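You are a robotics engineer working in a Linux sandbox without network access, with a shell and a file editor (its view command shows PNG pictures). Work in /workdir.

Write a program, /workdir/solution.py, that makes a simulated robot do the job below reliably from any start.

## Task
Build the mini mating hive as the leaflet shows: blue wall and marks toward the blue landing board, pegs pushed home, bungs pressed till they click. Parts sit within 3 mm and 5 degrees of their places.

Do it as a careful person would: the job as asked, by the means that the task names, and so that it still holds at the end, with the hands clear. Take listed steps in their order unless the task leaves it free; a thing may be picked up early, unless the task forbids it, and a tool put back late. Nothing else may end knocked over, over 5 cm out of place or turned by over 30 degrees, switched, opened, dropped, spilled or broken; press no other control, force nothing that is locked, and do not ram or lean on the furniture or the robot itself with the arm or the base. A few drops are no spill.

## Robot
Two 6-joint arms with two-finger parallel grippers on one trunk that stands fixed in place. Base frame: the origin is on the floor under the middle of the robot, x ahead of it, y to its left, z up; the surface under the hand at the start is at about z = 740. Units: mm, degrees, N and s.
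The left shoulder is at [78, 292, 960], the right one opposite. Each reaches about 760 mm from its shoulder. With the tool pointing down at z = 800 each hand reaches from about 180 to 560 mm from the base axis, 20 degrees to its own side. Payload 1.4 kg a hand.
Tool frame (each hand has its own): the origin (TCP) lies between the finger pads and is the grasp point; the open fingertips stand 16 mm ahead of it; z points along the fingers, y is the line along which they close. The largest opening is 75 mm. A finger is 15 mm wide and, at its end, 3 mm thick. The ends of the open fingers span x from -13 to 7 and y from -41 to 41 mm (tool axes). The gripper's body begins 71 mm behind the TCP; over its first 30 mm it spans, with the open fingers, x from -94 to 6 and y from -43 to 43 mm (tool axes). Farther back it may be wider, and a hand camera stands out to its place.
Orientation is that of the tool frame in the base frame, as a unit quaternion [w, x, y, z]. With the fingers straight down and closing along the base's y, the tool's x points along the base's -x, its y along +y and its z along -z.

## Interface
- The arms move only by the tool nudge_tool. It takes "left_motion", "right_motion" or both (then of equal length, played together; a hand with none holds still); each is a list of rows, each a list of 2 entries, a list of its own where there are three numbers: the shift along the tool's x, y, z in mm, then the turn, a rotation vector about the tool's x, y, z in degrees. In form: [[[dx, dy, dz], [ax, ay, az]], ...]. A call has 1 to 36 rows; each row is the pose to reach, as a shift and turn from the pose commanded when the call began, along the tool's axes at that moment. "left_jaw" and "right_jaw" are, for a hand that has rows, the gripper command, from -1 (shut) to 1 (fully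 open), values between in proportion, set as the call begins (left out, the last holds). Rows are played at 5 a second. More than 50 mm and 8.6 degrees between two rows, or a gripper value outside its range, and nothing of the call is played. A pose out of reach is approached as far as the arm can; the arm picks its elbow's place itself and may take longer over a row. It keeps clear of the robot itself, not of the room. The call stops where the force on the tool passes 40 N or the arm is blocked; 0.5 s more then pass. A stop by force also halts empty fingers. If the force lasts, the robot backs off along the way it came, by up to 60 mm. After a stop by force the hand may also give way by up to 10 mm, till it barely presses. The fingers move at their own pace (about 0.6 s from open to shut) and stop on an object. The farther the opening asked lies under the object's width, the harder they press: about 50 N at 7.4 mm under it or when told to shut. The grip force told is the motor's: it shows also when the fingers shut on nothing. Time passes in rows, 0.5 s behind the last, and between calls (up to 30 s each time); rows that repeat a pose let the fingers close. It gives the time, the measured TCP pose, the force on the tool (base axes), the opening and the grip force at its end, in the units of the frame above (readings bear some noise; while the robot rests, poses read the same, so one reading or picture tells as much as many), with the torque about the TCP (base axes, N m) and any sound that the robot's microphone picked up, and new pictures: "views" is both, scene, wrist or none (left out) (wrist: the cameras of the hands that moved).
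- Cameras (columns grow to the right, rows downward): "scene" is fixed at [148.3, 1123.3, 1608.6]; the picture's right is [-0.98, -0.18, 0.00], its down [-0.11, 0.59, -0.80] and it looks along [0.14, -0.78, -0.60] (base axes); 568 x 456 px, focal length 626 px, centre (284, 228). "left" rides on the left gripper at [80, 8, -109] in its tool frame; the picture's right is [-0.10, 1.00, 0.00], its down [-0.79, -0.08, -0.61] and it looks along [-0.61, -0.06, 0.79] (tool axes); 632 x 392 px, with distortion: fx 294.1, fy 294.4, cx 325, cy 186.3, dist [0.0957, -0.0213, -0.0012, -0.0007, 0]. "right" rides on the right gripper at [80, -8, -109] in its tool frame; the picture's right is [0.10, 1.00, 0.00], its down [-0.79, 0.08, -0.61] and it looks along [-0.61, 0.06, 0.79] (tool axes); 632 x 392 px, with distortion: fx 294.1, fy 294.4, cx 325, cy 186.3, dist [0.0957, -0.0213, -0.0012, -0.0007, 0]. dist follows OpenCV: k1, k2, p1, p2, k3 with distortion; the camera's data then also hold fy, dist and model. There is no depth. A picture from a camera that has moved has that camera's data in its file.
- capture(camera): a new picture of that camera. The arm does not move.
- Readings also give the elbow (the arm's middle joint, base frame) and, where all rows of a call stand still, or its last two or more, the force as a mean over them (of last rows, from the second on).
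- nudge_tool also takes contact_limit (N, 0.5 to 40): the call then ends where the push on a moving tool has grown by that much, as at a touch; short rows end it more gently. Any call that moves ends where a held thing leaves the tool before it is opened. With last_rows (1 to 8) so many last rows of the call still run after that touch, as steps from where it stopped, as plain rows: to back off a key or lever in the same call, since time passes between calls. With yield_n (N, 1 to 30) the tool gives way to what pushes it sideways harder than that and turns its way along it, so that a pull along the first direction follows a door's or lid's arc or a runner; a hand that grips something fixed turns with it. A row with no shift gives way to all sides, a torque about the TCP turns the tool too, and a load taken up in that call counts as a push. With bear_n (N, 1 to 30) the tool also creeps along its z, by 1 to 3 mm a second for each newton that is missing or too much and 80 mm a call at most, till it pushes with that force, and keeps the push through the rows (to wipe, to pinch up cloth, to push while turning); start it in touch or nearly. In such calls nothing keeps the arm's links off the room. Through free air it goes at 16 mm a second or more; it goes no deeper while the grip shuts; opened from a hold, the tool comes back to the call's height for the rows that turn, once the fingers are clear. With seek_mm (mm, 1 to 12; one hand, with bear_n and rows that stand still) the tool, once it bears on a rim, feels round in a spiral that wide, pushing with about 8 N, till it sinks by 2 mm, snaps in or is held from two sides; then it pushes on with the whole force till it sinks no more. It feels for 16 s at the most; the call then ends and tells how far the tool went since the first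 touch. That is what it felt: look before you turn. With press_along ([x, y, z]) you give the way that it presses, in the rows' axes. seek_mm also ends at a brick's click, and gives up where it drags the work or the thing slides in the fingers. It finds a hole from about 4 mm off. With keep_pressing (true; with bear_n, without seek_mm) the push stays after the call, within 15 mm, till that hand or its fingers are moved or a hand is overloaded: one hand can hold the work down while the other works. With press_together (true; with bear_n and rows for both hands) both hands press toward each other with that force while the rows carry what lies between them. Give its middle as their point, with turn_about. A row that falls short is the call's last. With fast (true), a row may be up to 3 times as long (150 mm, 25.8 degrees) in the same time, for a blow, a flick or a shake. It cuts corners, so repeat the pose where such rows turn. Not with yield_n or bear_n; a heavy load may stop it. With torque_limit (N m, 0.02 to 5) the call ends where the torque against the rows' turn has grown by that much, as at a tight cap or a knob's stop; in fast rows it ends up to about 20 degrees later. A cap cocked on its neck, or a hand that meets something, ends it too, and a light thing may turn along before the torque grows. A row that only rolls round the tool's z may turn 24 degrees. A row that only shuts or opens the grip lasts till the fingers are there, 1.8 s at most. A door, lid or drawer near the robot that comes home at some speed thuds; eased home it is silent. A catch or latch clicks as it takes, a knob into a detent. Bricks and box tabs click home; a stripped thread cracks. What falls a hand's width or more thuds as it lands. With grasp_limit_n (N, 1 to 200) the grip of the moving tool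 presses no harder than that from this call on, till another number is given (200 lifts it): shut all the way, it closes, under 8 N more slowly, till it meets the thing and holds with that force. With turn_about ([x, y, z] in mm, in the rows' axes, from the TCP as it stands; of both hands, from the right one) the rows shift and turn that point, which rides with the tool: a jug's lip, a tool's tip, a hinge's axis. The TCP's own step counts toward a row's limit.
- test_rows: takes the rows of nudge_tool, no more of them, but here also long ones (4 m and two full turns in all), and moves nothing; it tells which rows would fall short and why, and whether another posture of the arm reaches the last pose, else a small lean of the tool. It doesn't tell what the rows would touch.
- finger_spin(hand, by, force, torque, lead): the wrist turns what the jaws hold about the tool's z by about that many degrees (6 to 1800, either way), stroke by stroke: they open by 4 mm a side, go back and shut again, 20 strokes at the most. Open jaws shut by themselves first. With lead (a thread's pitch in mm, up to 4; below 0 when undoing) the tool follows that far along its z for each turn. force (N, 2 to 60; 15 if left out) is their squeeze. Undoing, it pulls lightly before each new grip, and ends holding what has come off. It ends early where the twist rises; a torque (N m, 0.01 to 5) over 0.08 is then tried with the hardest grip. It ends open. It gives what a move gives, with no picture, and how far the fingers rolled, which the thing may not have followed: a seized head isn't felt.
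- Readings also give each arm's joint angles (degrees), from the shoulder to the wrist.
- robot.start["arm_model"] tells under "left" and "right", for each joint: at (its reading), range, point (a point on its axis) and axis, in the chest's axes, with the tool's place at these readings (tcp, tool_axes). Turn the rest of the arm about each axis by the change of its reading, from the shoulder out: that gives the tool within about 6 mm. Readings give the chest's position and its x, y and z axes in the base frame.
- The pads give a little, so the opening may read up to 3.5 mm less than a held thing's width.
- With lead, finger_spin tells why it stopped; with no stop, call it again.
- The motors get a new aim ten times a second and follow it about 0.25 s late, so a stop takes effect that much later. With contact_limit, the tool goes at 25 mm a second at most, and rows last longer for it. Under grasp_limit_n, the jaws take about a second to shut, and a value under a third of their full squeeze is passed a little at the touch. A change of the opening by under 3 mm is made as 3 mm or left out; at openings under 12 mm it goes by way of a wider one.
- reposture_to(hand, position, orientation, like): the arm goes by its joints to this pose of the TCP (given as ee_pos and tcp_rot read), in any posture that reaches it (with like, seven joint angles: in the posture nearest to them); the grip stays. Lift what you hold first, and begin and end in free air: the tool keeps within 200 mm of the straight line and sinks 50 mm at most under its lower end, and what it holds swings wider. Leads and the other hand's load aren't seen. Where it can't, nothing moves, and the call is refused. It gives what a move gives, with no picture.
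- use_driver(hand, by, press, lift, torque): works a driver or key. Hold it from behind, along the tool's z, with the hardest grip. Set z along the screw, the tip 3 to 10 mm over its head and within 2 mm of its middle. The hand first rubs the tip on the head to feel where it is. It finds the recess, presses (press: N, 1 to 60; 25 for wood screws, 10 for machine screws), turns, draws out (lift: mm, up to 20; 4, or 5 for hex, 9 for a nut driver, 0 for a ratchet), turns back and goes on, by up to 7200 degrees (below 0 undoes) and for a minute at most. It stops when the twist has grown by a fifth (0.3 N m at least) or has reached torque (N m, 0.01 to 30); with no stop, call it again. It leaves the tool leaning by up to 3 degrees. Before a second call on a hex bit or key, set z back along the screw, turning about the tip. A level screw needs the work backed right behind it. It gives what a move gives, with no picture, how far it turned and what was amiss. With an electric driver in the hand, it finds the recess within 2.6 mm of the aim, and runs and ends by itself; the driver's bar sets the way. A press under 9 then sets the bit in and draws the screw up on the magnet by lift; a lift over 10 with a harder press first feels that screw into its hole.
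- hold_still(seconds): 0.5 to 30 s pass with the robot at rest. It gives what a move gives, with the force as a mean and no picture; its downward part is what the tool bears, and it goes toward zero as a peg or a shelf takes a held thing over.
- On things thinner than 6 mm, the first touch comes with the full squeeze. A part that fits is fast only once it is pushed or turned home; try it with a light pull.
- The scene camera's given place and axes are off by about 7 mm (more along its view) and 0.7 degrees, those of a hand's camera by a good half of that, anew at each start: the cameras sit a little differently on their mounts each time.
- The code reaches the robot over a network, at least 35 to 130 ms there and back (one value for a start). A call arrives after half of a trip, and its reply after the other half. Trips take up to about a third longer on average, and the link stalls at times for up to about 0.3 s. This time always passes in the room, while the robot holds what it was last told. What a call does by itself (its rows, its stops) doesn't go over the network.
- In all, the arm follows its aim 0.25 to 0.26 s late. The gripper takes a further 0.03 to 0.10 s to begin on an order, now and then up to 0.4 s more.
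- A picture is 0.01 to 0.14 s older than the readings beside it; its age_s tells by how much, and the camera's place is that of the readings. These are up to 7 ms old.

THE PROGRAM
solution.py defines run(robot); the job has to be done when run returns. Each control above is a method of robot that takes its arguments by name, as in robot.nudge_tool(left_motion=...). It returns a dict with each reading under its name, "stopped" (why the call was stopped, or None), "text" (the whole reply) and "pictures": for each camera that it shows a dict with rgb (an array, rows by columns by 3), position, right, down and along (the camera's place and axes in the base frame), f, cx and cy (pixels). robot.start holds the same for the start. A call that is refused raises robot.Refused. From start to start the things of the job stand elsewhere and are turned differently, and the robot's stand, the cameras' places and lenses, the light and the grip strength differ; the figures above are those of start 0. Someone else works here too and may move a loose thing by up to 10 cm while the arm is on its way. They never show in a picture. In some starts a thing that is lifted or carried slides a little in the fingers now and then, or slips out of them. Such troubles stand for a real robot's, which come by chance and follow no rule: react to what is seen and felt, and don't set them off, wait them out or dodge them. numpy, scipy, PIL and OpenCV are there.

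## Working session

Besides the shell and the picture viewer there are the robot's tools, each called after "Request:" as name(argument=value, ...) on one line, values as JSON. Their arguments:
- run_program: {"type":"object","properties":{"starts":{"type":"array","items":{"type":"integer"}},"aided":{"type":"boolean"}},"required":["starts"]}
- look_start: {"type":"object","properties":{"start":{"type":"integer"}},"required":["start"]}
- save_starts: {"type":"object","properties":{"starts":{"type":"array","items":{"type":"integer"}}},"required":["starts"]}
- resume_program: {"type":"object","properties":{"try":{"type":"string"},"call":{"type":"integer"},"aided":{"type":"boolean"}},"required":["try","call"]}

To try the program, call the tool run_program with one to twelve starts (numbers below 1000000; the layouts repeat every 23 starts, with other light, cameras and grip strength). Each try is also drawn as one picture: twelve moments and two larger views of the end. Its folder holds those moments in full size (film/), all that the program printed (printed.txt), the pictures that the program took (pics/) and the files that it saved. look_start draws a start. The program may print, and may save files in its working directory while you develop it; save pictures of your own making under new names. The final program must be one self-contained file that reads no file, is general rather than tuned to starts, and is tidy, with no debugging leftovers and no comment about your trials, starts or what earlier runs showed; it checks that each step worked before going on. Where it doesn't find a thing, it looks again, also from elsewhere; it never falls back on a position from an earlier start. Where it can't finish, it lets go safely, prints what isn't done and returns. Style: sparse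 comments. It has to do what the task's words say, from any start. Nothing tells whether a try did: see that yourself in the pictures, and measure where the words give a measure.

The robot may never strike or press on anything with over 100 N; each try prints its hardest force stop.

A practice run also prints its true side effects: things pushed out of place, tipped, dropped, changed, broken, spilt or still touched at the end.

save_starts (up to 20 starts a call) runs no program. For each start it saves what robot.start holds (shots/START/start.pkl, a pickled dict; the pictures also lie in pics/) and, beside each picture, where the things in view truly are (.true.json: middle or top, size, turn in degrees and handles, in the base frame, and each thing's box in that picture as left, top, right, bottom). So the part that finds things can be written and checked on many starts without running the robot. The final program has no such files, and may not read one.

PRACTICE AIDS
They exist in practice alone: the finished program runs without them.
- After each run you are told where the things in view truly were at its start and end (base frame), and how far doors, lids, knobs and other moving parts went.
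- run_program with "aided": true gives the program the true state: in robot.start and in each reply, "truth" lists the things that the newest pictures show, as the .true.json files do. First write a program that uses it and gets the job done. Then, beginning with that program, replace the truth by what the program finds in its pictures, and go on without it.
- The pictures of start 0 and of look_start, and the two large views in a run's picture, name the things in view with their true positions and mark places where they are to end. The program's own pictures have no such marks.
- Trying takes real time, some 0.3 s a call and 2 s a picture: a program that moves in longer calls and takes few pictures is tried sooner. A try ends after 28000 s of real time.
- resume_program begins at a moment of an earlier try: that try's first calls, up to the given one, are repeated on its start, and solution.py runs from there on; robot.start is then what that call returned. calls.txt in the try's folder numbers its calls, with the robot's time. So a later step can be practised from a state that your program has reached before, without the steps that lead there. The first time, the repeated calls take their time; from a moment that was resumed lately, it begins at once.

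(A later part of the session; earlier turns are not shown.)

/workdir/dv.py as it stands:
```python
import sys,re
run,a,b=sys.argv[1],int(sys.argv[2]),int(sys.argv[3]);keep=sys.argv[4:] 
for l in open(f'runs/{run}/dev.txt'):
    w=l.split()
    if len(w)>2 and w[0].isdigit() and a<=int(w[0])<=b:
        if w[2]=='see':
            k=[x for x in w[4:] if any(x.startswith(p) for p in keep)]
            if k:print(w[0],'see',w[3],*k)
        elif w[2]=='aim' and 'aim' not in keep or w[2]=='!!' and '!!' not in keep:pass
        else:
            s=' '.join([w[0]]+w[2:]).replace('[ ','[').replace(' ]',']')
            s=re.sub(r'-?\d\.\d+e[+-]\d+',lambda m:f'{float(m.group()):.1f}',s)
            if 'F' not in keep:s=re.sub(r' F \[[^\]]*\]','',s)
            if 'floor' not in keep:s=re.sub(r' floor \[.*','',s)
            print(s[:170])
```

```bash
cd /workdir; cat src/f_find.py
```

```text
# ---------------------------------------------------------------- finding things by their colours

# an area of (log(red / green), log(blue / green)) and a range of log(green), in hundredths and relative to the table
TONES = {TABLE: (rect(-9, 9, -9, 9), -50, 25), PLY: (rect(-40, -10, -5, 28), 55, 200), PINE: (rect(-36, -5, -10, 17), 10, 200), PRINT: (rect(-40, -10, 0, 35), 30, 200),
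         WHITE: ([(-40, 17), (-22, 4), (-6, 4), (-15, 35), (-40, 35)], -20, 200), STEEL: (rect(-37, -19, 17, 37), -35, 52),
         GLASS: (rect(-37, -19, 15, 33), 0, 50), BLACK: (rect(-37, -7, 6, 37), -200, -35), RACK: (rect(-10, 10, -30, -2), 20, 80),
         BLUE: (rect(-130, -50, 30, 130), -200, 200), GREEN: (rect(-130, -50, -130, -10), -200, 200),
         ORANGE: (rect(20, 48, -130, -45), -200, 200), WAX: (rect(-12, 12, -110, -40), -200, 50),
         YELLOW: ([(-38, -8), (-20, -10), (-8, -35), (18, -55), (20, -130), (-30, -130)], -90, 200),
         RED: ([(22, 21), (22, 45), (130, 45), (130, -30), (80, -20), (55, 10)], -200, 200),
         BRICK: ([(20, 6), (45, 4), (70, -20), (70, -55), (40, -50), (20, -15)], -200, 200)}
rng = np.random.default_rng(0)
DIRECTIONS = np.array([unit([np.cos(2.4 * k + 1), np.sin(2.4 * k + 1), np.tan(np.arcsin(k / 100 - .995))]) for k in range(200)])


@functools.lru_cache(24)
def tones(view):
    """The three channels, in hundredths and with 128 for the table."""
    r, g, b = cv2.split(np.log(cv2.GaussianBlur(view.rgb, (0, 0), .7).astype(np.float32) + 6))
    tone = np.stack([r - g - .34, b - g + .34, g - 4.48])
    coarse = tone[:, ::6, ::6].reshape(3, -1)
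    table = coarse[:, (abs(coarse) < [[.12], [.12], [.45]]).all(0)]
    middle = np.median(table, 1)[:, None, None] if table.shape[1] > 500 else 0
    return np.clip((tone - middle) * 100 + 128.5, 0, 255).astype(np.uint8)


@functools.lru_cache(None)
def tone_tables(colour):
    area, low, high = TONES[colour]
    hues = cv2.fillPoly(np.zeros((256, 256), np.float32), [np.array(area) + 128], 1)
    return cv2.GaussianBlur(hues, (0, 0), 2.5), np.clip(np.minimum(np.arange(256) - 128 - low, high + 128 - np.arange(256)) / 15 + .5, 0, 1).astype(np.float32)


def colour_share(view, colour):
    (red, blue, light), (hues, lights) = tones(view), tone_tables(colour)
    return hues[blue, red] * cv2.LUT(light, lights)


@functools.lru_cache(None)
def confusable(a, b):
    return a == PRINT or a == GREY and b in (WHITE, STEEL, GLASS, BLACK, PRINT) or a in TONES and all((x * y).max() > .6 for x, y in zip(tone_tables(a), tone_tables(b)))


def probes(items, reach, up, top, most=80):
    """For each colour, pairs of points just inside and just outside the borders of its faces."""
    pairs = {}
    for shape, T in items:
        for loops, normal, colour, lift in shape.faces:
            shows = colour in TONES and up @ T[:3, :3] @ normal > (.5 if colour == RACK else -.5)
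            for k, loop in enumerate(loops if shows else []):
                a = shape.vertices[loop]
                along = np.roll(a, -1, 0) - a
                area, length = np.cross(a, along).sum(0) @ normal / 2, norm(along, axis=1)
                if k and abs(area) < 300:
                    continue
                i = rng.choice(len(a), rng.poisson(length.sum() / 3), p=length / length.sum())
                border = a[i] + rng.random((len(i), 1)) * along[i]
                out = np.cross(along[i], normal) / length[i, None] * np.sign(area) * (-1 if k else 1)
                inner, outer = border - out * min(.7 * reach, abs(area) / length.sum()), border + out * reach
                clear = (abs(outer[:, None] - shape.blocks[:, :3]) > shape.blocks[:, 3:] + .5).any(2).all(1) | (lift > 0)
                pairs.setdefault(colour, []).extend(apply(T, np.stack([inner, outer], 1)[clear & (apply(T, inner) @ up < top)]))
    return {colour: (np.array(p)[rng.permutation(len(p))[:most]], len(p) ** .5) for colour, p in pairs.items() if p}


@functools.lru_cache(None)
def surface_points(shape, count=150):
    """Points spread over the faces of a shape, their normals, and from which directions nothing of it hides them."""
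    corners, normals = [], []
    for loops, normal, _, _ in shape.faces:
        loop = shape.vertices[loops[0]]
        corners += [(loop.mean(0), loop[i - 1], loop[i]) for i in range(len(loop))]
        normals += [normal] * len(loop)
    corners = np.array(corners)
    area = np.cumsum(norm(np.cross(corners[:, 1] - corners[:, 0], corners[:, 2] - corners[:, 0]), axis=1))
    k = np.searchsorted(area, (np.arange(count) + .5) / count * area[-1])
    points, normals = (rng.dirichlet([1, 1, 1], count)[..., None] * corners[k]).sum(1), np.array(normals)[k]
    relative = shape.blocks[:, :3] - points[:, None]
    own = (abs(relative + .3 * normals[:, None]) < shape.blocks[:, 3:]).all(2)
    middle, half = relative / DIRECTIONS[:, None, None], shape.blocks[:, 3:] / abs(DIRECTIONS[:, None, None])
    hit = (middle + half).min(3) > np.maximum((middle - half).max(3), .3)
    return points, normals, ~(hit & ~own).any(2)


def evolve(Ts, judge, centre, radius, free, finest):
    """Improves the best of these poses by trial, keeping unlike ones alive; gives (score, pose), best first."""
    scores = judge(Ts)
    for keep, spread in zip((240, 160, 120, 100, 80, 70, 60, 50, 50, 50), np.geomspace(.25 * radius + 4 * finest, finest, 10)):
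        order = np.argsort(-scores)[:4 * keep]
        marks = np.c_[Ts[order, :3, :3].reshape(-1, 9), (Ts[order, :3, :3] @ centre + Ts[order, :3, 3]) / radius]
        rivals = np.tril(cdist(marks, marks) < .8, -1).sum(1)
        Ts = np.repeat(Ts[order[np.argsort(-scores[order] * .85 ** rivals)[:keep]]], 12, 0)
        change = rng.normal(size=(len(Ts), 6)) * free * spread * (np.arange(len(Ts)) % 12 > 0)[:, None] * rng.random((len(Ts), 1))
        R = Rotation.from_rotvec(change[:, 3:] / radius).as_matrix() @ Ts[:, :3, :3]
        Ts[:, :3, 3] += change[:, :3] + (Ts[:, :3, :3] - R) @ centre
        Ts[:, :3, :3] = R
        scores = judge(Ts).reshape(-1, 12)
        Ts, scores = Ts[np.arange(len(scores)) * 12 + scores.argmax(1)], scores.max(1)
    return [(scores[k], Ts[k]) for k in np.argsort(-scores)]


def moved_points(Ts, points):
    return ((Ts[:, :3].reshape(-1, 4).astype(np.float32)) @ np.c_[points, np.ones(len(points))].T.astype(np.float32)).reshape(len(Ts), 3, -1)


class Finder:
    """Looks for things in a set of views, leaving out what known things hide or explain."""

    def __init__(self, world, views, ignore=()):
        self.sights = []
        for view in views:
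            world.recall(view)
            eye = inv(view.arm.camera())
            items = [(t.shape, eye @ t.T) for t in world.in_view(view.arm, view) if t not in ignore]
            depth, face = view.render(items)
            free = 1 / np.maximum(cv2.dilate(np.where(view.valid & ~view.behind_hand, depth, 1), np.ones((3, 3))), 1e-4)
            self.sights.append((view, eye, free, face.astype(np.int16), [f[2] for shape, _ in items for f in shape.faces]))

    def evidence(self, sight, colour):
        """For each pixel: how well it shows the colour, and up to what distance that tells something."""
        view, _, free, face, colours = sight
        known = {c: confusable(c, colour) for c in set(colours)}
        unclear = cv2.dilate(np.array([known[c] for c in colours] + [0], np.uint8)[face], np.ones((5, 5)))
        return cv2.merge([colour_share(view, colour), np.where(unclear, -1, free).astype(np.float32)])

    def volume(self, colour, low, size, step):
        """How consistently each cell of a box shows the colour."""
        nx, ny, nz = size.tolist()
        total, weight = np.full((nz, ny, nx), .03, np.float32), np.full((nz, ny, nx), .4, np.float32)
        for sight in self.sights:
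            view, eye, image = sight[0], sight[1], self.evidence(sight, colour)
            K = np.array([[view.f, 0, view.c[0]], [0, view.f, view.c[1]], [0, 0, 1]])
            across = (np.arange(nx) * eye[2, 0] + np.arange(ny)[:, None] * eye[2, 1]).astype(np.float32) * step
            for k in range(nz):
                corner = apply(eye, low + k * step * UP)
                share, free = cv2.split(cv2.warpPerspective(image, K @ np.c_[eye[:3, :2] * step, corner], (nx, ny),
                                                            flags=cv2.WARP_INVERSE_MAP | cv2.INTER_NEAREST))
                distance = across + np.float32(corner[2] + step / 2)
                w = ((distance < free) & (distance > 50)) * (1e5 / (distance * distance + 3e4))
                total[k] += w * share
                weight[k] += w
        return np.pad(total / weight, 1)

    def search(self, items, low, high, rest=None, step=4., avoid=(), turn=180):
        """Likely poses in a box. With rest they are that pose, turned and shifted over the table."""
        up, free = (0 * UP, np.ones(6)) if rest is None else (rest[2, :3], np.array([1, 1, 0, 0, 0, 1]))
        pairs, volumes, starts = probes(items, step, up, high[2] - TABLE_Z + 1), {}, []
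        for colour, (points, _) in pairs.items():
            top = high[2] if rest is None else min(apply(rest, points)[..., 2].max() + step, high[2])
            volume = volumes[colour] = self.volume(colour, low, np.ceil((np.r_[high[:2], max(top, low[2])] - low) / step).astype(int) + 1, step)
            for place, radius in avoid:
                x, y = ((place - low) / step + 1).astype(int)[:2].tolist()
                volume *= cv2.circle(np.ones(volume.shape[1:], np.float32), (x, y), int(radius / step), .1, -1)
            for point in points[:12, 0]:
                layer = 0 if rest is None else int(np.clip((apply(rest, point)[2] - low[2]) / step + 1.5, 1, len(volume) - 2))
                part, n = volume if rest is None else volume[layer:layer + 1], 700 // len(pairs)
                cells = np.flatnonzero(part >= .3 * part.max())
                chance = part.ravel()[cells].astype(float) ** 3
                places = low + step * (np.transpose(np.unravel_index(rng.choice(cells, n, p=chance / chance.sum()), part.shape))[:, ::-1] - 1)
                Ts = np.tile(np.eye(4) if rest is None else rest, (n, 1, 1))
                turns = Rotation.random(n, rng) if rest is None else Rotation.from_rotvec(rng.uniform(-turn, turn, (n, 1)) * RAD * UP)
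                Ts[:, :3, :3] = turns.as_matrix() @ Ts[:, :3, :3]
                Ts[:, :3, 3] += (places - Ts[:, :3, :3] @ point - Ts[:, :3, 3]) * free[:3]
                starts.append(Ts)

        def judge(Ts):
            total, to_cells = 0, pose(1.5 - low / step, np.eye(3) / step) @ Ts
            for colour, (points, weight) in pairs.items():
                x, y, z = np.moveaxis(moved_points(to_cells, points.reshape(-1, 3)).astype(np.int32), 1, 0)
                values = volumes[colour].ravel()[np.ravel_multi_index((z, y, x), volumes[colour].shape, mode="clip")]
                total = total + weight * (values[:, ::2].mean(1) - (.6 if rest is not None else .8) * values[:, 1::2].mean(1))
            return total / sum(weight for _, weight in pairs.values())

        Ts, points = np.concatenate(starts), np.vstack([p[:, 0] for p, _ in pairs.values()])
        return evolve(Ts, judge, points.mean(0), norm(points.std(0)), free, step / 4)

    def orient(self, shape, place):
        """Likely poses of a part of one colour near a place, by how well outline and shading fit the views."""
        points, normals, bare = surface_points(shape)
        centre, colour, merits, used = points.mean(0), shape.faces[0][2], [], []
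        cloud = place + rng.normal(size=(60, 3)) * shape.radius / 3
        for view, eye, free, *_ in self.sights:
            around = apply(eye, cloud)
            limit = cv2.remap(free, *view.pixels(around)[None].astype(np.float32).transpose(2, 0, 1), cv2.INTER_NEAREST)[0]
            merits.append(np.mean((limit > around[:, 2] - shape.radius) & (around[:, 2] > 50)) ** 2 / norm(around.mean(0)))
        for k in np.argsort(merits)[::-1][:np.count_nonzero(merits)][:7]:
            view, eye = self.sights[k][:2]
            share, free = cv2.split(self.evidence(self.sights[k], colour))
            lit = np.clip((tones(view)[0].astype(np.float32) + tones(view)[2] - 281) / 30, -1, 1)
            used.append((view, eye, cv2.merge([2 * share - .9, .5 * share * lit, free])))

        def judge(Ts):
            total, upward = np.zeros(len(Ts)), np.clip((Ts[:, 2, :3] @ normals.T - .45) / .35, -1, 1).astype(np.float32)
            for view, eye, image in used:
                seen = eye @ Ts
                x, y, z = np.moveaxis(moved_points(seen, points), 1, 0)
                toward = inv(seen)[:, :3, 3] - centre
                toward /= norm(toward, axis=1)[:, None]
                facing = np.maximum(toward @ normals.T, 0).astype(np.float32) * bare[(toward @ DIRECTIONS.T).argmax(1)]
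                scale = np.float32(view.f) / np.maximum(z, 20)
                fits, lit, free = cv2.split(cv2.remap(image, x * scale + np.float32(view.c[0]), y * scale + np.float32(view.c[1]), cv2.INTER_LINEAR))
                total += (facing * (fits + lit * upward) * (z < free + 3)).mean(1)
            sunk = np.maximum(TABLE_Z - 1 - moved_points(Ts, points)[:, 2].min(1), 0)
            return total * 4 / max(len(used), 1) - .04 * sunk

        Ts = np.tile(np.eye(4), (2400, 1, 1))
        square = Rotation.from_rotvec(rng.uniform(-3.2, 3.2, (1200, 1)) * UP) * Rotation.create_group("O")[rng.integers(24, size=1200)]
        Ts[:, :3, :3] = np.r_[Rotation.random(1200, rng).as_matrix(), square.as_matrix()]
        Ts[:, :3, 3] = place - Ts[:, :3, :3] @ centre + rng.normal(size=(len(Ts), 3)) * shape.radius / 12
        return evolve(Ts, judge, centre, norm(points.std(0)), np.ones(6), .5)


    def table_outline(self):
        low, step = np.array([0, -900, TABLE_Z]), 8.
        shown = self.volume(TABLE, low, np.array([140, 225, 1]), step)[1, 1:-1, 1:-1] > .45
        cells = cv2.findNonZero(cv2.dilate(cv2.erode(shown.astype(np.uint8), np.ones((5, 5))), np.ones((7, 7))))
        return cv2.approxPolyDP(cv2.convexHull(cells), 1, True)[:, 0] * step + low[:2]


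ON_TABLE = pose([0, 0, TABLE_Z])


def best_views(world, centre, views):
    ranked = []
    for view in views:
        world.recall(view)
        x, y, z = apply(inv(view.arm.camera()), centre)
        ranked.append(max(z, 1) * (1 + (x / z) ** 4 + 8 * (y / z) ** 4 + 4 * (y > 0) * (1 - min(abs(x / z), .8))) + 1e6 * (z < 40))
    return [views[k] for k in np.argsort(ranked)]


def agreement(world, bodies, views):
    """Fits these bodies to the views; gives the share of their edges that was found."""
    scores = []
    for view in views:
        world.recall(view)
        scores += world.observe(view.arm, view, bodies, .3).values()
    return sum(share * n for share, n in scores) / (sum(n for _, n in scores) + 5)


def distinct(found, shape, most):
    kept = []
    for score, T in found:
        points = apply(T, shape.vertices[::max(len(shape.vertices) // 24, 1)])
        if score > .6 * found[0][0] and len(kept) < most and all(
                norm(points[:, None] - apply(other, shape.vertices), axis=2).min(1).max() > 4 + .05 * shape.radius for _, other in kept):
            kept.append((score, T))
    return kept


def flipped(shape, T):
    """The poses above the table in which the main block of a shape stays where it is at this one."""
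    middle = pose(shape.blocks[0, :3])
    Ts = [T @ middle @ pose(R=rot(180 * axis)) @ inv(middle) for axis in np.eye(3)]
    return [T for T in Ts if apply(T, shape.vertices)[:, 2].min() > TABLE_Z - 5]


Trial = collections.namedtuple("Trial", "merit share pose state")


def trials(world, group, found, views, spread, shuffled=False):
    """Tries poses of a group [(body, pose in the group)] against the edges in the best views."""
    results, before, first = [], world.snapshot(), group[0][0]
    for score, T in found:
        first.reset(T, spread)
        for body, place in group[1:]:
            body.reset(T @ place, [1, 1, .2, .5, .2, .5], first)
        best = best_views(world, apply(T, first.shape.centre), views)[:5]
        share = agreement(world, [body for body, _ in group], rng.permutation(best) if shuffled else best)
        results.append(Trial(share + min(score, 1) / 2, share, first.T, world.snapshot()))
        world.restore(before)
    return results


def winner(results):
    return max(results, key=lambda trial: trial.merit)


def locate(world, body, views, low, high, rests=(), contents=(), likely=()):
    """Finds a part: at the likely poses, else resting in one of these ways, else in any pose. Gives the share of its edges found."""
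    group, shape, tried = [(body, np.eye(4)), *contents], body.shape, collections.defaultdict(list)
    items, small = [(b.shape, T) for b, T in group], shape.radius < 60
    best = winner([Trial(0, 0, None, world.snapshot())] + trials(world, group, [(.5, T) for T in likely], views, LOOSE * 1.2 if body.loose else LYING * 3))
    finder = Finder(world, views, [b for b, _ in group])
    rounds = [None] * small + list(rests) * (1 if len(rests) > 1 else 3) + [None] * 3 * body.loose
    for k, rest in enumerate(rounds):
        if best.share > max(.8 - .05 * k, .6):
            break
        found = finder.search(items, low, high, rest, avoid=tried[id(rest)])
        place = apply(found[0][1], shape.weight_centre)
        if rest is None and small:
            found = finder.orient(shape, apply(found[0][1], surface_points(shape)[0].mean(0)))
        found = distinct(found, shape, 7 if small else 3)
        if len(shape.turns) == 1 and found:
            found += [(found[0][0], T) for T in flipped(shape, found[0][1])]
        outcome = trials(world, group, found, views, LOOSE * 1.5 if rest is None or len(rests) > 1 else LYING * 4)
        if max((trial.share for trial in outcome), default=0) < (.4 if rest is None else .25):
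            tried[id(rest)].append((place, shape.radius))
        best = winner([best] + outcome)
    for _ in range(3):
        if small and .2 < best.share < .9:
            variants = [(2 * (best.merit - best.share), T) for T in [best.pose] * 2 + flipped(shape, best.pose)]
            best = winner([best] + trials(world, group, variants, views, LOOSE * 2, True))
    world.restore(best.state)
    return best.share
```

```bash
cd /workdir; python3 dv.py 023_start11 88 104 lon '!!'; echo; python3 dv.py 023_start2 150 172 lon '!!'; echo; python3 dv.py 023_start7 88 185 lon '!!' | cut -c1-140
```

```text
89 see lr lon4:83/72
89 deviation [1. 0.4] [-0.1 -0.7 -0.8 -0.4 0.2 0.] 0.0
89 DONE screen
89 CHECKPOINT 1 cpu 79 rss 304
89 pick long wall left seat 6.6 lean 8 w 5.0 [-17. 0. 101. 180. 0. 0.]
91 see l lon3:70/219 lon4:80/148
93 see l lon3:72/241 lon4:85/150
94 at grasp [0.5 0.3 0.5 0.1 0. 0.1] 24.0
95 width 6.1 5.0 8.5
97 width 4.2
98 see l lon3:61/196 lon4:82/130
98 see l lon3:62/198 lon4:82/130
98 in hand [16.8 -0.2 99.8 -179.9 -0.1 0.6]
98 move long wall left seat 1.9
98 TROUBLE NoWay('a pose is out of reach')
99 TROUBLE Trouble('a pose is out of reach')
100 TROUBLE Trouble('a pose is out of reach')
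101 TROUBLE Trouble('a pose is out of reach')
102 TROUBLE Trouble('a pose is out of reach')
103 TROUBLE Trouble('a pose is out of reach')
103 FAIL long wall gave up

152 see rl lon3:84/85 lon4:85/68
152 deviation [1.2 0.5] [-0.6 -0.8 -0.7 0. -0.8 -180.] 0.0
152 DONE screen
152 CHECKPOINT 1 cpu 87 rss 286
152 pick long wall left seat 5.2 lean 8 w 5.0 [34. 0. 101. 180. 0. 0.]
154 see l lon3:69/250 lon4:82/188
156 see l lon3:74/265 lon4:82/210
157 at grasp [-1. -0.5 -0.9 -0. -0.1 -0.] 24.0
158 width 5.9 5.0 7.3
160 width 4.3
161 see l lon3:34/207 lon4:27/195
161 see l lon3:34/216 lon4:28/188
161 in hand [-32.5 0. 101.1 -180. -0. 0.2]
166 search long wall 0.75 True [554. 432. 780.] [-11. -18. -93.]
166 slipped by [14.2 17.7]
166 move long wall left None inf
166 TROUBLE Trouble('there is no place for the long wall')
167 TROUBLE Trouble('a pose is out of reach')
168 TROUBLE Trouble('a pose is out of reach')
169 TROUBLE Trouble('a pose is out of reach')
170 TROUBLE Trouble('a pose is out of reach')
171 TROUBLE Trouble('a pose is out of reach')
171 FAIL long wall gave up

89 see rl lon3:100/11
89 deviation [1. 0.6] [-0.6 -0.5 -0.6 -0. 0.7 179.6] 0.0
89 DONE screen
89 CHECKPOINT 1 cpu 74 rss 285
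89 pick long wall left seat 7.2 lean 14 w 5.0 [-67. 0. 101. 178. 0. 23.]
91 see l lon3:84/184 lon4:90/135
93 see l lon3:79/205 lon4:91/127
94 at grasp [-0.1 -1.1 -2.1 0.5 -0.3 0.2] 18.0
95 at grasp [0.4 -0.6 -1.7 0.3 -0.1 0.1] 18.0
96 at grasp [0.4 -0.9 -1.7 -0. 0. -0.] 18.0
97 width 9.2 5.0 7.6
99 width 4.2
100 see l lon3:59/193 lon4:2/129
100 see l lon3:64/185 lon4:2/130
100 in hand [30.2 1. 119.5 177.3 0.3 28.8]
100 move long wall left seat 0.2
101 q left [14. 52. 60. 57. 73. 107.]
103 see rl lon3:60/460 lon4:41/116
103 see rl lon3:66/444 lon4:36/120
103 in hand [27. 0.2 120.9 -177.3 -0.2 -30.7]
105 see rl lon3:56/353 lon4:29/79
105 see rl lon3:58/454 lon4:35/101
105 in hand [27.1 0.2 121. -177.3 -0.2 -30.7]
105 line 17.3 [-1.8 2.9 17.] [4.1 0.2 0.]
107 see rl lon3:58/344 lon4:28/83
107 see rl lon3:59/450 lon4:34/104
107 in hand [27.1 0.3 121.1 -177.4 -0.2 -30.7]
107 line 17.6 [-0.8 2.8 17.3] [3.9 -0.1 0.2]
108 land 13.7 [-1.5 1.6 13.5] [3.4 0. 0.3]
109 sweep [-0. -1.] 0.6 11.1 [-1.7 -1.6 10.9] [2.8 0.1 0.2]
110 sweep [-0. -1.] 0.6 10.9 [-1.5 -1.9 10.8] [2.7 -0. 0.2]
111 ENTER long wall 14 try 0 ok 6.5 [-0.2 -0.8 6.2] [0.2 -0.3 -0.1]
112 lowered 2.8 [1.1 -0.6 2.4] [0. -0.4 -0.1]
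113 lowered 1.4 [1.1 0. 1.1] [0. -0.4 0.1]
117 see rl lon3:70/427 lon4:32/131
117 deviation [0.2 0.2] [0.1 0.3 -0.1 0.2 0. -0.] 0.0
117 DONE long wall
117 CHECKPOINT 2 cpu 77 rss 285
117 pick long wall left seat 8.7 lean 20 w 5.0 [-48. 0. 101. 178. 0. 23.]
119 see l lon4:88/223
119 see l lon4:90/221
121 see l lon4:87/254
122 at grasp [-0.2 -2.3 0.1 0.6 -0.1 -0.] 32.0
123 at grasp [-0.7 -0.4 2. 0.2 -0.1 -0.1] 32.0
124 at grasp [0.3 -0.8 -1.5 0. -0. -0.1] 32.0
125 width 9.8 5.0 3.8
127 width 4.4
128 see l lon4:45/172
128 see l lon4:57/173
128 shifted long wall [-14.1 0. -10.1 -0.1 8. 0.1]
128 in hand [-1.1 1. 126.1 175.5 0.2 37.8]
128 move long wall left seat 1.0
130 q left [21. 25. 104. 34. 69. 115.]
132 see rl lon3:91/301 lon4:31/430
132 see rl lon3:90/300 lon4:31/432
132 in hand [-0.4 0.2 125.4 175.9 0.5 38.1]
137 search long wall 0.35 True [451. 38. 763.] [15. 9. -82.]
139 see rl lon3:91/302 lon4:32/459
139 see rl lon3:91/301 lon4:33/452
139 in hand [-0.5 0. 124.5 -175.7 -0.8 -38.5]
144 search long wall 0.37 True [455. 36. 760.] [15. 8. -83.]
144 line 30.6 [6.8 5.7 28.8] [5. -1.7 -0.5]
147 surprise 41 [0.4 0.5 0.4 1.2] [0 1 1 1 1 0]
150 surprise 47 [0.5 0.4 0.5 0.9] [0 1 1 1 1 0]
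151 surprise 44 [0.4 0.4 0.5 1.] [0 1 1 1 1 0]
152 surprise 45 [0.4 0.4 0.5 1.] [0 1 1 1 1 0]
153 see rl lon3:89/417 lon4:35/465
153 see rl lon3:88/414 lon4:35/482
153 in hand [-6.4 -0.1 123.9 -174.6 -0.5 -43.1]
158 search long wall 0.71 True [456. 27. 762.] [12. 5. -83.]
158 slipped by [10.4 9.7]
158 line 35.4 [-15.3 6.6 25.2] [5. 10.6 0.5]
159 surprise 113 [0.3 -0.4 -1.5 -1.9 0.] [1 0 1 1 1 1]
167 see rl lon3:88/237 lon4:66/372
167 in hand [-24.8 -0.6 118.3 -170.1 -0.3 -57.7]
167 line 16.2 [-2.9 1.8 15.9] [3.9 0.2 0.3]
172 surprise 50 [-0.4 -0.9] [0 0 0 1 1 0]
176 land 15.0 [-2.4 2.3 14.2] [4.4 0.7 0.]
177 sweep [-0. -1.] 0.6 14.4 [-2.4 -0.8 13.6] [3.8 0.6 -0.1]
178 sweep [-0. -1.] 0.6 14.3 [-2.2 -1.9 13.6] [3.6 0.6 -0.1]
179 sweep [-0. -1.] 1.1 13.8 [-2.5 -3.3 13.] [3.2 0.6 -0.1]
180 ENTER long wall 14 try 0 ok 9.4 [0. -0.3 8.7] [0. -0.6 -0.]
181 lowered 0.4 [0.6 -0.1 0.1] [-0. -0.2 0.1]
185 see rl lon3:85/333 lon4:74/439
185 deviation [0.5 0.1] [0.2 0.5 -0.2 0.1 -0.1 -0.] 0.0
185 DONE long wall
185 CHECKPOINT 3 cpu 107 rss 285
185 pick blue wall left seat 1.2 lean 0 w 5.0 [11. 0. 91. 178. 0. -23.]
```

```bash
cd /workdir; cat jl.py; python3 jl.py 023_start11 90 100;  python3 jl.py 023_start2 155 168
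```

```text
exec(open('dev2.py').read())
def calls(run):
    """(n, side, command rows in joint space, q before, q after, reply)"""
    L=log2(run);q={};C={};out=[]
    for o in L:
        if 'left_ee_pos' not in o or 'left_joint angles' not in o:continue
        for name,side in(('left',1),('right',-1)):
            qq=np.delete(o[name+'_joint angles'],2);r=o['kw'].get(name+'_motion')
            if o['call']=='start':C[name]=forward(side,qq);C[name]=pose(o[name+'_ee_pos'],quaternion_matrix(o[name+'_tcp_rot']))
            if o['call']=='reposture_to' and o['kw']['hand']==name:C[name]=pose(o['kw']['position'],quaternion_matrix(o['kw']['orientation']))
            if r and o['call']=='nudge_tool':
                Ts=np.array([C[name]]+[C[name]@twist(np.r_[a,b]) for a,b in r]);C[name]=Ts[-1];out.append((o['n'],side,inverse(side,Ts),q[name],qq,o))
            q[name]=qq
    return out
if __name__=='__main__':
    for n,side,c,q0,q1,o in calls(sys.argv[1]):
        if int(sys.argv[2])<=n<=int(sys.argv[3]):print(n,side,len(c)-1,'q',q1.round(0),'cmd-q',(c[-1]-q1).round(1),'moved',(q1-q0).round(1),'last',(c[-2]-c[-1]).round(1)[:2])
90 1 20 q [-15.  60.  32.  80.  87.  70.] cmd-q [-0.3  0.9  0.3 -0.1  0.4  1. ] moved [ -32.6   68.7 -114.2   84.1   23.4   92.5] last [0. 0.]
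91 1 1 q [-15.  60.  32.  81.  87.  70.] cmd-q [-0.3  0.9  0.3 -0.2  0.4  1. ] moved [0.  0.  0.  0.1 0.  0. ] last [0. 0.]
92 1 7 q [-15.  58.  41.  73.  87.  70.] cmd-q [ 0.4 -1.6 -0.7 -0.2 -0.   0.8] moved [ 0.6 -1.9  8.5 -7.2 -0.1  0.3] last [0. 0.]
93 1 1 q [-15.  58.  41.  73.  87.  70.] cmd-q [ 0.4 -1.6 -0.8 -0.2 -0.   0.8] moved [0.  0.  0.1 0.  0.  0. ] last [0. 0.]
94 1 8 q [-14.  60.  45.  68.  87.  70.] cmd-q [ 0.4  1.9 -0.2 -0.1 -0.   0. ] moved [ 0.2  1.8  3.9 -5.9  0.  -0.1] last [0. 0.]
95 1 1 q [-14.  60.  45.  68.  87.  70.] cmd-q [ 0.4  1.8 -0.2 -0.6 -0.2  0.1] moved [ 0.   0.1  0.   0.5  0.2 -0.1] last [0. 0.]
96 1 9 q [-15.  62.  31.  80.  88.  70.] cmd-q [ 0.1  1.5 -1.4  1.1 -0.6 -0. ] moved [ -0.2   1.6 -13.7  11.7   0.3   0.1] last [0. 0.]
97 1 1 q [-14.  62.  31.  80.  88.  70.] cmd-q [-0.   1.5 -1.5  1.1 -0.6 -0. ] moved [0.1 0.  0.1 0.  0.  0. ] last [0. 0.]
98 1 1 q [-14.  62.  31.  80.  88.  70.] cmd-q [-0.   1.5 -1.5  1.1 -0.6 -0. ] moved [0. 0. 0. 0. 0. 0.] last [0. 0.]
99 1 1 q [-14.  62.  31.  80.  88.  70.] cmd-q [-0.   1.5 -1.5  1.1 -0.6 -0. ] moved [0. 0. 0. 0. 0. 0.] last [0. 0.]
100 1 1 q [-14.  62.  31.  80.  88.  70.] cmd-q [-0.   1.5 -1.5  1.1 -0.6 -0. ] moved [0. 0. 0. 0. 0. 0.] last [0. 0.]
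155 1 7 q [-19.  59.  40.  76.  88.  66.] cmd-q [ 0.3  1.9  0.1 -0.3  0.2  0.6] moved [ 0.6  0.   5.  -5.8  0.   0.5] last [0. 0.]
156 1 1 q [-19.  59.  40.  76.  88.  66.] cmd-q [ 0.3  1.9  0.1 -0.3  0.2  0.6] moved [0. 0. 0. 0. 0. 0.] last [0. 0.]
157 1 8 q [-19.  60.  44.  71.  88.  65.] cmd-q [-0.   1.4  1.3 -1.2  0.7  0. ] moved [-0.1  1.5  4.  -5.3  0.4 -0.1] last [0. 0.]
158 1 1 q [-19.  61.  44.  71.  88.  66.] cmd-q [-0.   1.2  1.5 -1.6  0.5 -0.1] moved [ 0.   0.2 -0.2  0.4  0.2  0.1] last [0. 0.]
159 1 9 q [-19.  63.  30.  83.  89.  66.] cmd-q [-0.   1.3 -2.8  1.2 -0.4 -0.1] moved [  0.    2.6 -13.7  12.4   0.3   0. ] last [0. 0.]
160 1 1 q [-19.  64.  28.  84.  89.  66.] cmd-q [-0.   0.5 -1.2  0.1 -0.5 -0.1] moved [ 0.   0.8 -1.6  1.1  0.1  0. ] last [0. 0.]
161 1 1 q [-19.  64.  28.  85.  89.  66.] cmd-q [-0.   0.5 -1.2 -0.  -0.5 -0.1] moved [0.  0.  0.  0.1 0.  0. ] last [0. 0.]
162 1 1 q [-19.  64.  28.  85.  89.  66.] cmd-q [-0.   0.5 -1.1 -0.  -0.5 -0.1] moved [ 0.   0.  -0.1  0.   0.   0. ] last [0. 0.]
163 -1 12 q [ 58.  50.  76. -13.  97.  48.] cmd-q [ 0.4  2.1 -2.1 -0.8  0.6  0.8] moved [ 17.5  51.1 -56.  -13.3  15.5   9.3] last [0. 0.]
164 -1 1 q [ 58.  50.  76. -13.  97.  48.] cmd-q [ 0.4  2.1 -2.1 -0.7  0.5  0.8] moved [ 0.   0.   0.  -0.1  0.1  0. ] last [0. 0.]
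165 -1 9 q [41. 64. 46.  4. 58. 33.] cmd-q [ 0.1  2.1 -1.8  0.9 -0.8 -0.3] moved [-17.4  14.8 -29.3  17.1 -39.3 -15.9] last [0. 0.]
166 -1 1 q [41. 64. 46.  4. 58. 33.] cmd-q [ 0.1  2.1 -1.8  0.9 -0.7 -0.3] moved [ 0.   0.   0.   0.  -0.1  0. ] last [0. 0.]
167 1 1 q [-19.  64.  28.  85.  89.  66.] cmd-q [-0.   0.4 -0.8 -0.3 -0.5 -0.1] moved [ 0.   0.1 -0.1  0.1  0.   0. ] last [0. 0.]
168 1 1 q [-19.  64.  28.  85.  89.  66.] cmd-q [-0.   0.4 -0.8 -0.3 -0.5 -0.1] moved [0. 0. 0. 0. 0. 0.] last [0. 0.]
```

```bash
cd /workdir; cat dry.py; cat dev2.py; ls runs/023_start11
```

```text
import os,sys;os.environ['OPENBLAS_NUM_THREADS']='1'
exec(open('dev3.py').read())
import glob
for f in sorted(glob.glob('src/[i-m]_*.py'))+['src/z_log.py']:exec(compile(open(f).read(),f,'exec'))
NAMES='room leaflet floor wall_rack frame_rack small_rack blue green orange long0 long1 frame0 frame1 frame2 frame3 lid cover cup ladder screen yellow white bung0 bung1 peg0 peg1'.split()
class Fake:
    def __init__(s,st):s.start=start(st)
class Refused(Exception):pass
Fake.Refused=Refused
def nudge(self,rows,opening=None,**k):
    DEV['n']+=1;DEV['t']+=.6+.2*len(rows)
    self.assume(self.q,np.zeros(6),self.opening if opening is None else (opening or self.expect));self.posture=(self.q,self.play,self.opening);self.reply={**self.reply,'stopped':None};self.adrift=False;self.clicked=True
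def send(self,commands,opening=None):
    if not np.isfinite(commands).all():raise Trouble('a pose is out of reach')
    q=self.link;n=np.linalg.cholesky(self.scatter(q))@rng.normal(size=6)*NOISE;z=self.lead(q,np.zeros(6))[0]
    for c in commands:
        z=self.lead(c,np.zeros(6))[0];b=self.lead(c,np.ones(6))[0]-z;q=np.clip(q,c+n-z-b,c+n-z+b)
    p=self.load
    if p is not None and FIT and FIT[0].part is p:
        self.assume(q,np.zeros(6),self.opening);l=FIT[0].level()
        if l<0 and abs(FIT[0].places(FIT[0].middle)[:2]).max()<40:q=self.angles_for(pose(-l*UP)@self.T)
    self.command=commands[-1];self.assume(q,np.zeros(6),self.opening);self.nudge(commands,opening)
NOISE=.7;FIT=[];run0=Fitting.run
def run1(s,*a):
    FIT[:]=[s]
    try:return run0(s,*a)
    finally:FIT[:]=[]
Fitting.run=run1
Hand.nudge=nudge;Hand.send=send
class Dry(Builder):
    def photograph(s,*h):DEV['t']+=.7;DEV['pics']=DEV.get('pics',0)+len(h);return []
    def study(s,v):return collections.defaultdict(lambda:.9)
    def search(s,b,*a,**k):b.known=True;s.certainty[b]=1;return True
    def pinch_home(s,peg,seat):
        for h in s.hands:h.expect=20
        return super().pinch_home(peg,seat)
    def grasp(s,hand,part,g):hand.expect=g.width;return super().grasp(hand,part,g)
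def dry(st):
    _,T,E,outline=pickle.load(open(f'v/det2_{st}.pkl','rb'));B=Dry(Fake(st));DEV.update(file=None,path=f'v/dry{st}.txt',n=0,t=0,pics=0)
    for h,e in zip(B.hands,E):h.errors=e;h.cached=None;B.samples[h]=View(B.robot.start['pictures'][h.name])
    for b,n in zip(B.world.bodies,NAMES):b.reset(T[n],LOOSE);B.certainty[b]=1
    B.outline=outline;B.room.shape=room_shape(B.outline);return B
if __name__=='__main__':
  for st in map(int,sys.argv[1:]):
    B=dry(st);t=time.time()
    try:B.clear_site()
    except Trouble as e:say('FAIL',e)
    for seat in SEATS:
        try:B.fill(seat)
        except Trouble as e:
            say('FAIL',e);p=next(p for p in B.named(seat.name) if p not in B.seated)
            for h in B.hands:h.carry(None)
            p.reset(B.floor.T@seat.pose,LOOSE,B.floor);B.seated[p]=B.unfilled.pop(0).pose
    out=[]
    for l in open(f'v/dry{st}.txt'):
        w=l.split()[2:]
        if w[0]=='aside':out.append('ASIDE')
        if w[0]=='pick':i=w.index('lean');out.append(f"{w[1][:3]}:{w[i-3][0].upper()}{float(w[i-1]):.0f}"+(f"/{w[i+1]}" if w[i+1]!='0' else ''))
        if w[0]=='move' and w[-2]!='seat':out[-1]+='>'+w[-2]
        if w[0]=='TROUBLE':out.append('T('+l.split("('")[-1][4:-3][:28]+')')
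        if w[0]=='FAIL':out.append('**FAIL')
    print(st,f"cpu{time.time()-t:.0f} t{DEV['t']:.0f} pics{DEV['pics']}",' '.join(k+(f'x{n}' if n>1 else '') for k,g in itertools.groupby(out) for n in [len(list(g))]),flush=True)
import sys,pickle,json,inspect,time,os
os.environ['OPENBLAS_NUM_THREADS']='1'
for f in ('a_geom','b_shape','c_parts','d_view','e_world','f_find','g_space','h_hand'):exec(compile(open(f'src/{f}.py').read(),f,'exec'))
np.set_printoptions(precision=2,suppress=True,linewidth=200)
_L={}
def log(run):
    if run not in _L:_L[run]=pickle.load(open(f'runs/{run}/log.pkl','rb'))
    return _L[run]
def start(s): return pickle.load(open(f'shots/{s}/start.pkl','rb'))
def truth(start):
    T={}
    for t in json.load(open(f'shots/{start%23}/pics/000_scene.true.json'))['things']:T.setdefault(t['name'],[]).append(t)
    return T
def defaults(f): return {k:v.default for k,v in inspect.signature(f).parameters.items()}
def overlay(v,items,scale=2,col=(0,255,0),up=None):
    im=cv2.resize(v.rgb,None,fx=scale,fy=scale,interpolation=cv2.INTER_CUBIC)
    for s in v.edges(items,range(len(items)),v.camera[2,:3],3. if scale<2.5 else 2.):
        for p in s.uv: cv2.circle(im,tuple(np.round(((p+.5)*scale-.5)*16).astype(int)),8,col,-1,cv2.LINE_AA,4)
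    return im
def rectify(v,T,axis,h,a0,a1,b0,b1,s=4):
    A,B=np.meshgrid(np.arange(a0*s,a1*s+1)/s,np.arange(b1*s,b0*s-1,-1)/s);P=np.stack([A,B,A*0+h],-1)[...,AXIS_ORDER[axis]]
    uv=v.pixels(apply(T,P)).astype(np.float32);return cv2.remap(v.rgb,uv[...,0],uv[...,1],cv2.INTER_CUBIC)
def br(im,g=.7): return (255*(im/255)**g).astype(np.uint8)
exec('def grid'+open('dev.py').read().split('def grid')[1].split('PLY=')[0].replace('rgb=False','rgb=True'))
def R4(v,T,axis,h,a0,a1,b0,b1,s=4,st=10): return grid(br(rectify(v,T,axis,h,a0,a1,b0,b1,s)),a0,a1,b0,b1,s,st)
def shapefit(build,obs,fixed=(),Rs=(4,3,2,2),psig=3.,p0=None,verbose=True):
    """obs: dict(v, T=cam<-model, sig=pose prior, cam=[other items], g=group sharing one model pose shift)"""
    p0=dict(p0 or defaults(build));p=dict(p0);keys=[k for k in p if k not in fixed and isinstance(p[k],(int,float))];n=len(keys)
    gs={}
    for ob in obs: ob.setdefault('g',id(ob));gs.setdefault(ob['g'],len(gs));ob['x']=np.zeros(6);ob.setdefault('T0',ob['T'])
    N=n+6*len(gs);Y=np.zeros(N);pr=np.r_[[psig]*n,np.zeros(N-n)]
    for ob in obs:k=n+6*gs[ob['g']];pr[k:k+6]=ob.get('gsig',(3,3,3,2,2,2));ob['k']=k
    for R in Rs:
        sh=build(**p);dV=np.stack([(build(**{**p,k:p[k]+.01}).vertices-sh.vertices)/.01 for k in keys]+[sh.vertices*0],-1)[...,:n];data=[]
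        for ob in obs:
            v=ob['v'];k=ob['k'];T=ob['T']=ob['T0']@twist(Y[k:k+6]+ob['x']);e=v.edges([(sh,T)]+ob.get('cam',[]),[0],v.camera[2,:3],3.)[0]
            if len(e)<8:continue
            J=v.jacobian(e,T);E=sh.edges[e.index];t=e.share[:,None,None];K=np.zeros((len(e),N));K[:,:n]=np.einsum('ni,nik->nk',J[:,:3],dV[E[:,0]]*(1-t)+dV[E[:,1]]*t);K[:,k:k+6]=J
            data.append([ob,v.scan(e,R),J,K,np.zeros(6)])
        y=np.zeros(N)
        for s in (R*.7,R*.5,R*.35,R*.35):
            H=np.diag(1/pr**2);b=-Y/pr**2;back=[]
            for ob,sc,J,K,x in data:
                Pi=np.diag(1/np.square(ob.get('sig',(.5,.5,.5,.15,.15,.15))));ex=J@x+K@y;d,w=nearest_steps(sc,ex,max(s,1));r=d-ex;c=max(s*.5,.4);ww=w/(c*c+r*r)/5
                A=np.linalg.inv(J.T*ww@J+Pi);B=J.T*ww@K;e=J.T@(ww*d)-Pi@ob['x'];H+=K.T*ww@K-B.T@A@B;b+=K.T@(ww*d)-B.T@A@e;back.append((A,B,e));ob['inl']=((abs(r)<.8)&(w>0)).mean()
            y=np.linalg.solve(H,b)
            for D,(A,B,e) in zip(data,back):D[4]=A@(e-B@y)
        for D in data:D[0]['x']=D[0]['x']+D[4]
        Y+=y
        for i,k in enumerate(keys):p[k]=p0[k]+Y[i]
    for ob in obs:ob['T']=ob['T0']@twist(Y[ob['k']:ob['k']+6]+ob['x'])
    sd=np.sqrt(np.diag(np.linalg.inv(H)))
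    if verbose:print(' '.join(f'{k}={p[k]:.2f}'+(f'(±{s:.1f})' if s>.15 else '') for k,s in zip(keys,sd)));print('inl',np.percentile([ob['inl'] for ob in obs if 'inl' in ob],[0,25,50,75,100]),len(data))
    return p
def flat(t,z=740): return pose([*t['centre'][:2],z],rz(t['yaw']))
def replay(run,st,add=None,verbose=False,passes=1):
    """calibrates on the floor; returns world and (index, arm, view, camera pose) for each picture"""
    W=World();W.arms+=[ArmModel(W,'left'),ArmModel(W,'right')];s=start(st);A={a.name:a for a in W.arms}
    for a in W.arms:a.read(s)
    for a in W.arms:W.find_fingers(a,View(s['pictures'][a.name]))
    Body(W,'floor',floor_shape(),flat(truth(st)['hive floor'][0])@pose([12.5,0,0]),[.3,.3,.01,.01,.01,.3])
    if add:add(W)
    for p in range(passes):
      out={}
      for i,o in enumerate(log(run)):
        for a in W.arms:a.read(o)
        for h,pic in o['pictures'].items():
            if h=='scene':continue
            v=View(pic);c0=A[h].camera();t=time.time();r=W.observe(A[h],v);v.C=A[h].camera();v.arm=A[h];v.own=[(A[h].shape,inv(A[h].mount()))];v.tools={a.name:a.T for a in W.arms};out[i if h==o.get('hand',h) else (i,h)]=v
            if verbose:print(i,h[0],untwist(inv(c0)@v.C),{b.name:(round(float(x[0]),2),x[1]) for b,x in r.items()},round(time.time()-t,2))
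    return W,out
def obs_for(V,T,idx=None,others=(),g=None,gsig=(2,2,.5,.7,.7,1.5),**k):
    return [dict(v=v,T=inv(v.C)@T,cam=v.own+[(s,inv(v.C)@X) for s,X in others],g=g,gsig=gsig,**k) for i,v in V.items() if idx is None or i in idx]
def ovl(obs,shape,n=6,r=None,cols=3,size=500):
    ims=[]
    for ob in sorted([o for o in obs if 'inl' in o],key=lambda o:apply(o['T'],shape.centre)[2])[:n]:
        v=ob['v'];uv=v.pixels(apply(ob['T'],shape.vertices));lo=np.maximum(uv.min(0)-8,0).astype(int);hi=np.minimum(uv.max(0)+8,(v.w,v.h)).astype(int);s=size/max(hi-lo)
        im=br(cv2.resize(v.rgb[lo[1]:hi[1],lo[0]:hi[0]],None,fx=s,fy=s,interpolation=cv2.INTER_CUBIC))
        for p in v.edges([(shape,ob['T'])]+ob['cam'],[0],v.camera[2,:3],2.)[0].uv: cv2.circle(im,tuple(np.round(((p-lo+.5)*s-.5)*16).astype(int)),12,(0,255,0),-1,cv2.LINE_AA,4)
        ims.append(im)
    return ims
def log2(run,pics=False):
    L=[];f=open(f'runs/{run}/log.pk','rb')
    while True:
        try:L.append(pickle.load(f))
        except EOFError:break
    import glob
    for cam in ('left','right','scene'):
        fs=sorted(glob.glob(f'runs/{run}/pics/*_{cam}.png'),key=lambda x:int(os.path.basename(x).split('_')[0]));ps=[o['pictures'][cam] for o in L if cam in o['pictures']]
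        for p,x in zip(ps,fs if len(fs)<=len(ps)+1 else fs[-len(ps):]):p['file']=x
    return L
def pic(run,o,cam):
    return dict(o['pictures'][cam],rgb=np.ascontiguousarray(cv2.imread(o['pictures'][cam]['file'])[:,:,::-1]))
def plot(series,w=420,h=330,title=''):
    im=np.full((h,w,3),255,np.uint8);X=np.concatenate([s[0] for s in series]);Y=np.concatenate([s[1] for s in series]);x0,x1,y0,y1=X.min(),X.max(),Y.min(),Y.max()
    f=lambda x,y:(int(35+(x-x0)/(x1-x0+1e-9)*(w-45)),int(h-20-(y-y0)/(y1-y0+1e-9)*(h-40)))
    for lo,hi,ax in((x0,x1,0),(y0,y1,1)):
        st=10**np.floor(np.log10((hi-lo)/2+1e-9));st*=1 if (hi-lo)/st<8 else 2 if (hi-lo)/st<14 else 5
        for t in np.arange(np.ceil(lo/st),hi/st)*st:
            a,b=(f(t,y0),f(t,y1)) if ax==0 else (f(x0,t),f(x1,t));cv2.line(im,a,b,(220,220,220));cv2.putText(im,f'{t:.3g}',(a[0]-10,h-5) if ax==0 else (0,a[1]+4),0,.38,(0,0,0),1,cv2.LINE_AA)
    for s,c in zip(series,[(200,0,0),(0,0,220),(0,150,0),(200,120,0),(150,0,150),(0,150,150)]*3):
        p=[f(*z) for z in zip(s[0],s[1])]
        if len(s)<3:
            for a,b in zip(p,p[1:]):cv2.line(im,a,b,c,1,cv2.LINE_AA)
        for a in p:cv2.circle(im,a,2,c,-1)
    cv2.putText(im,title,(40,14),0,.5,(0,0,0),1,cv2.LINE_AA);return im

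_Body=Body
def Body(W,name,shape,T=None,spread=None,loose=True):
    b=_Body(W,name,shape,loose)
    if T is not None:b.reset(T,spread)
    return b
calls.txt
cp42.pk
cp57.pk
cp89.pk
dev.txt
film
film.png
log.pk
pics
printed.txt
solution.py
```

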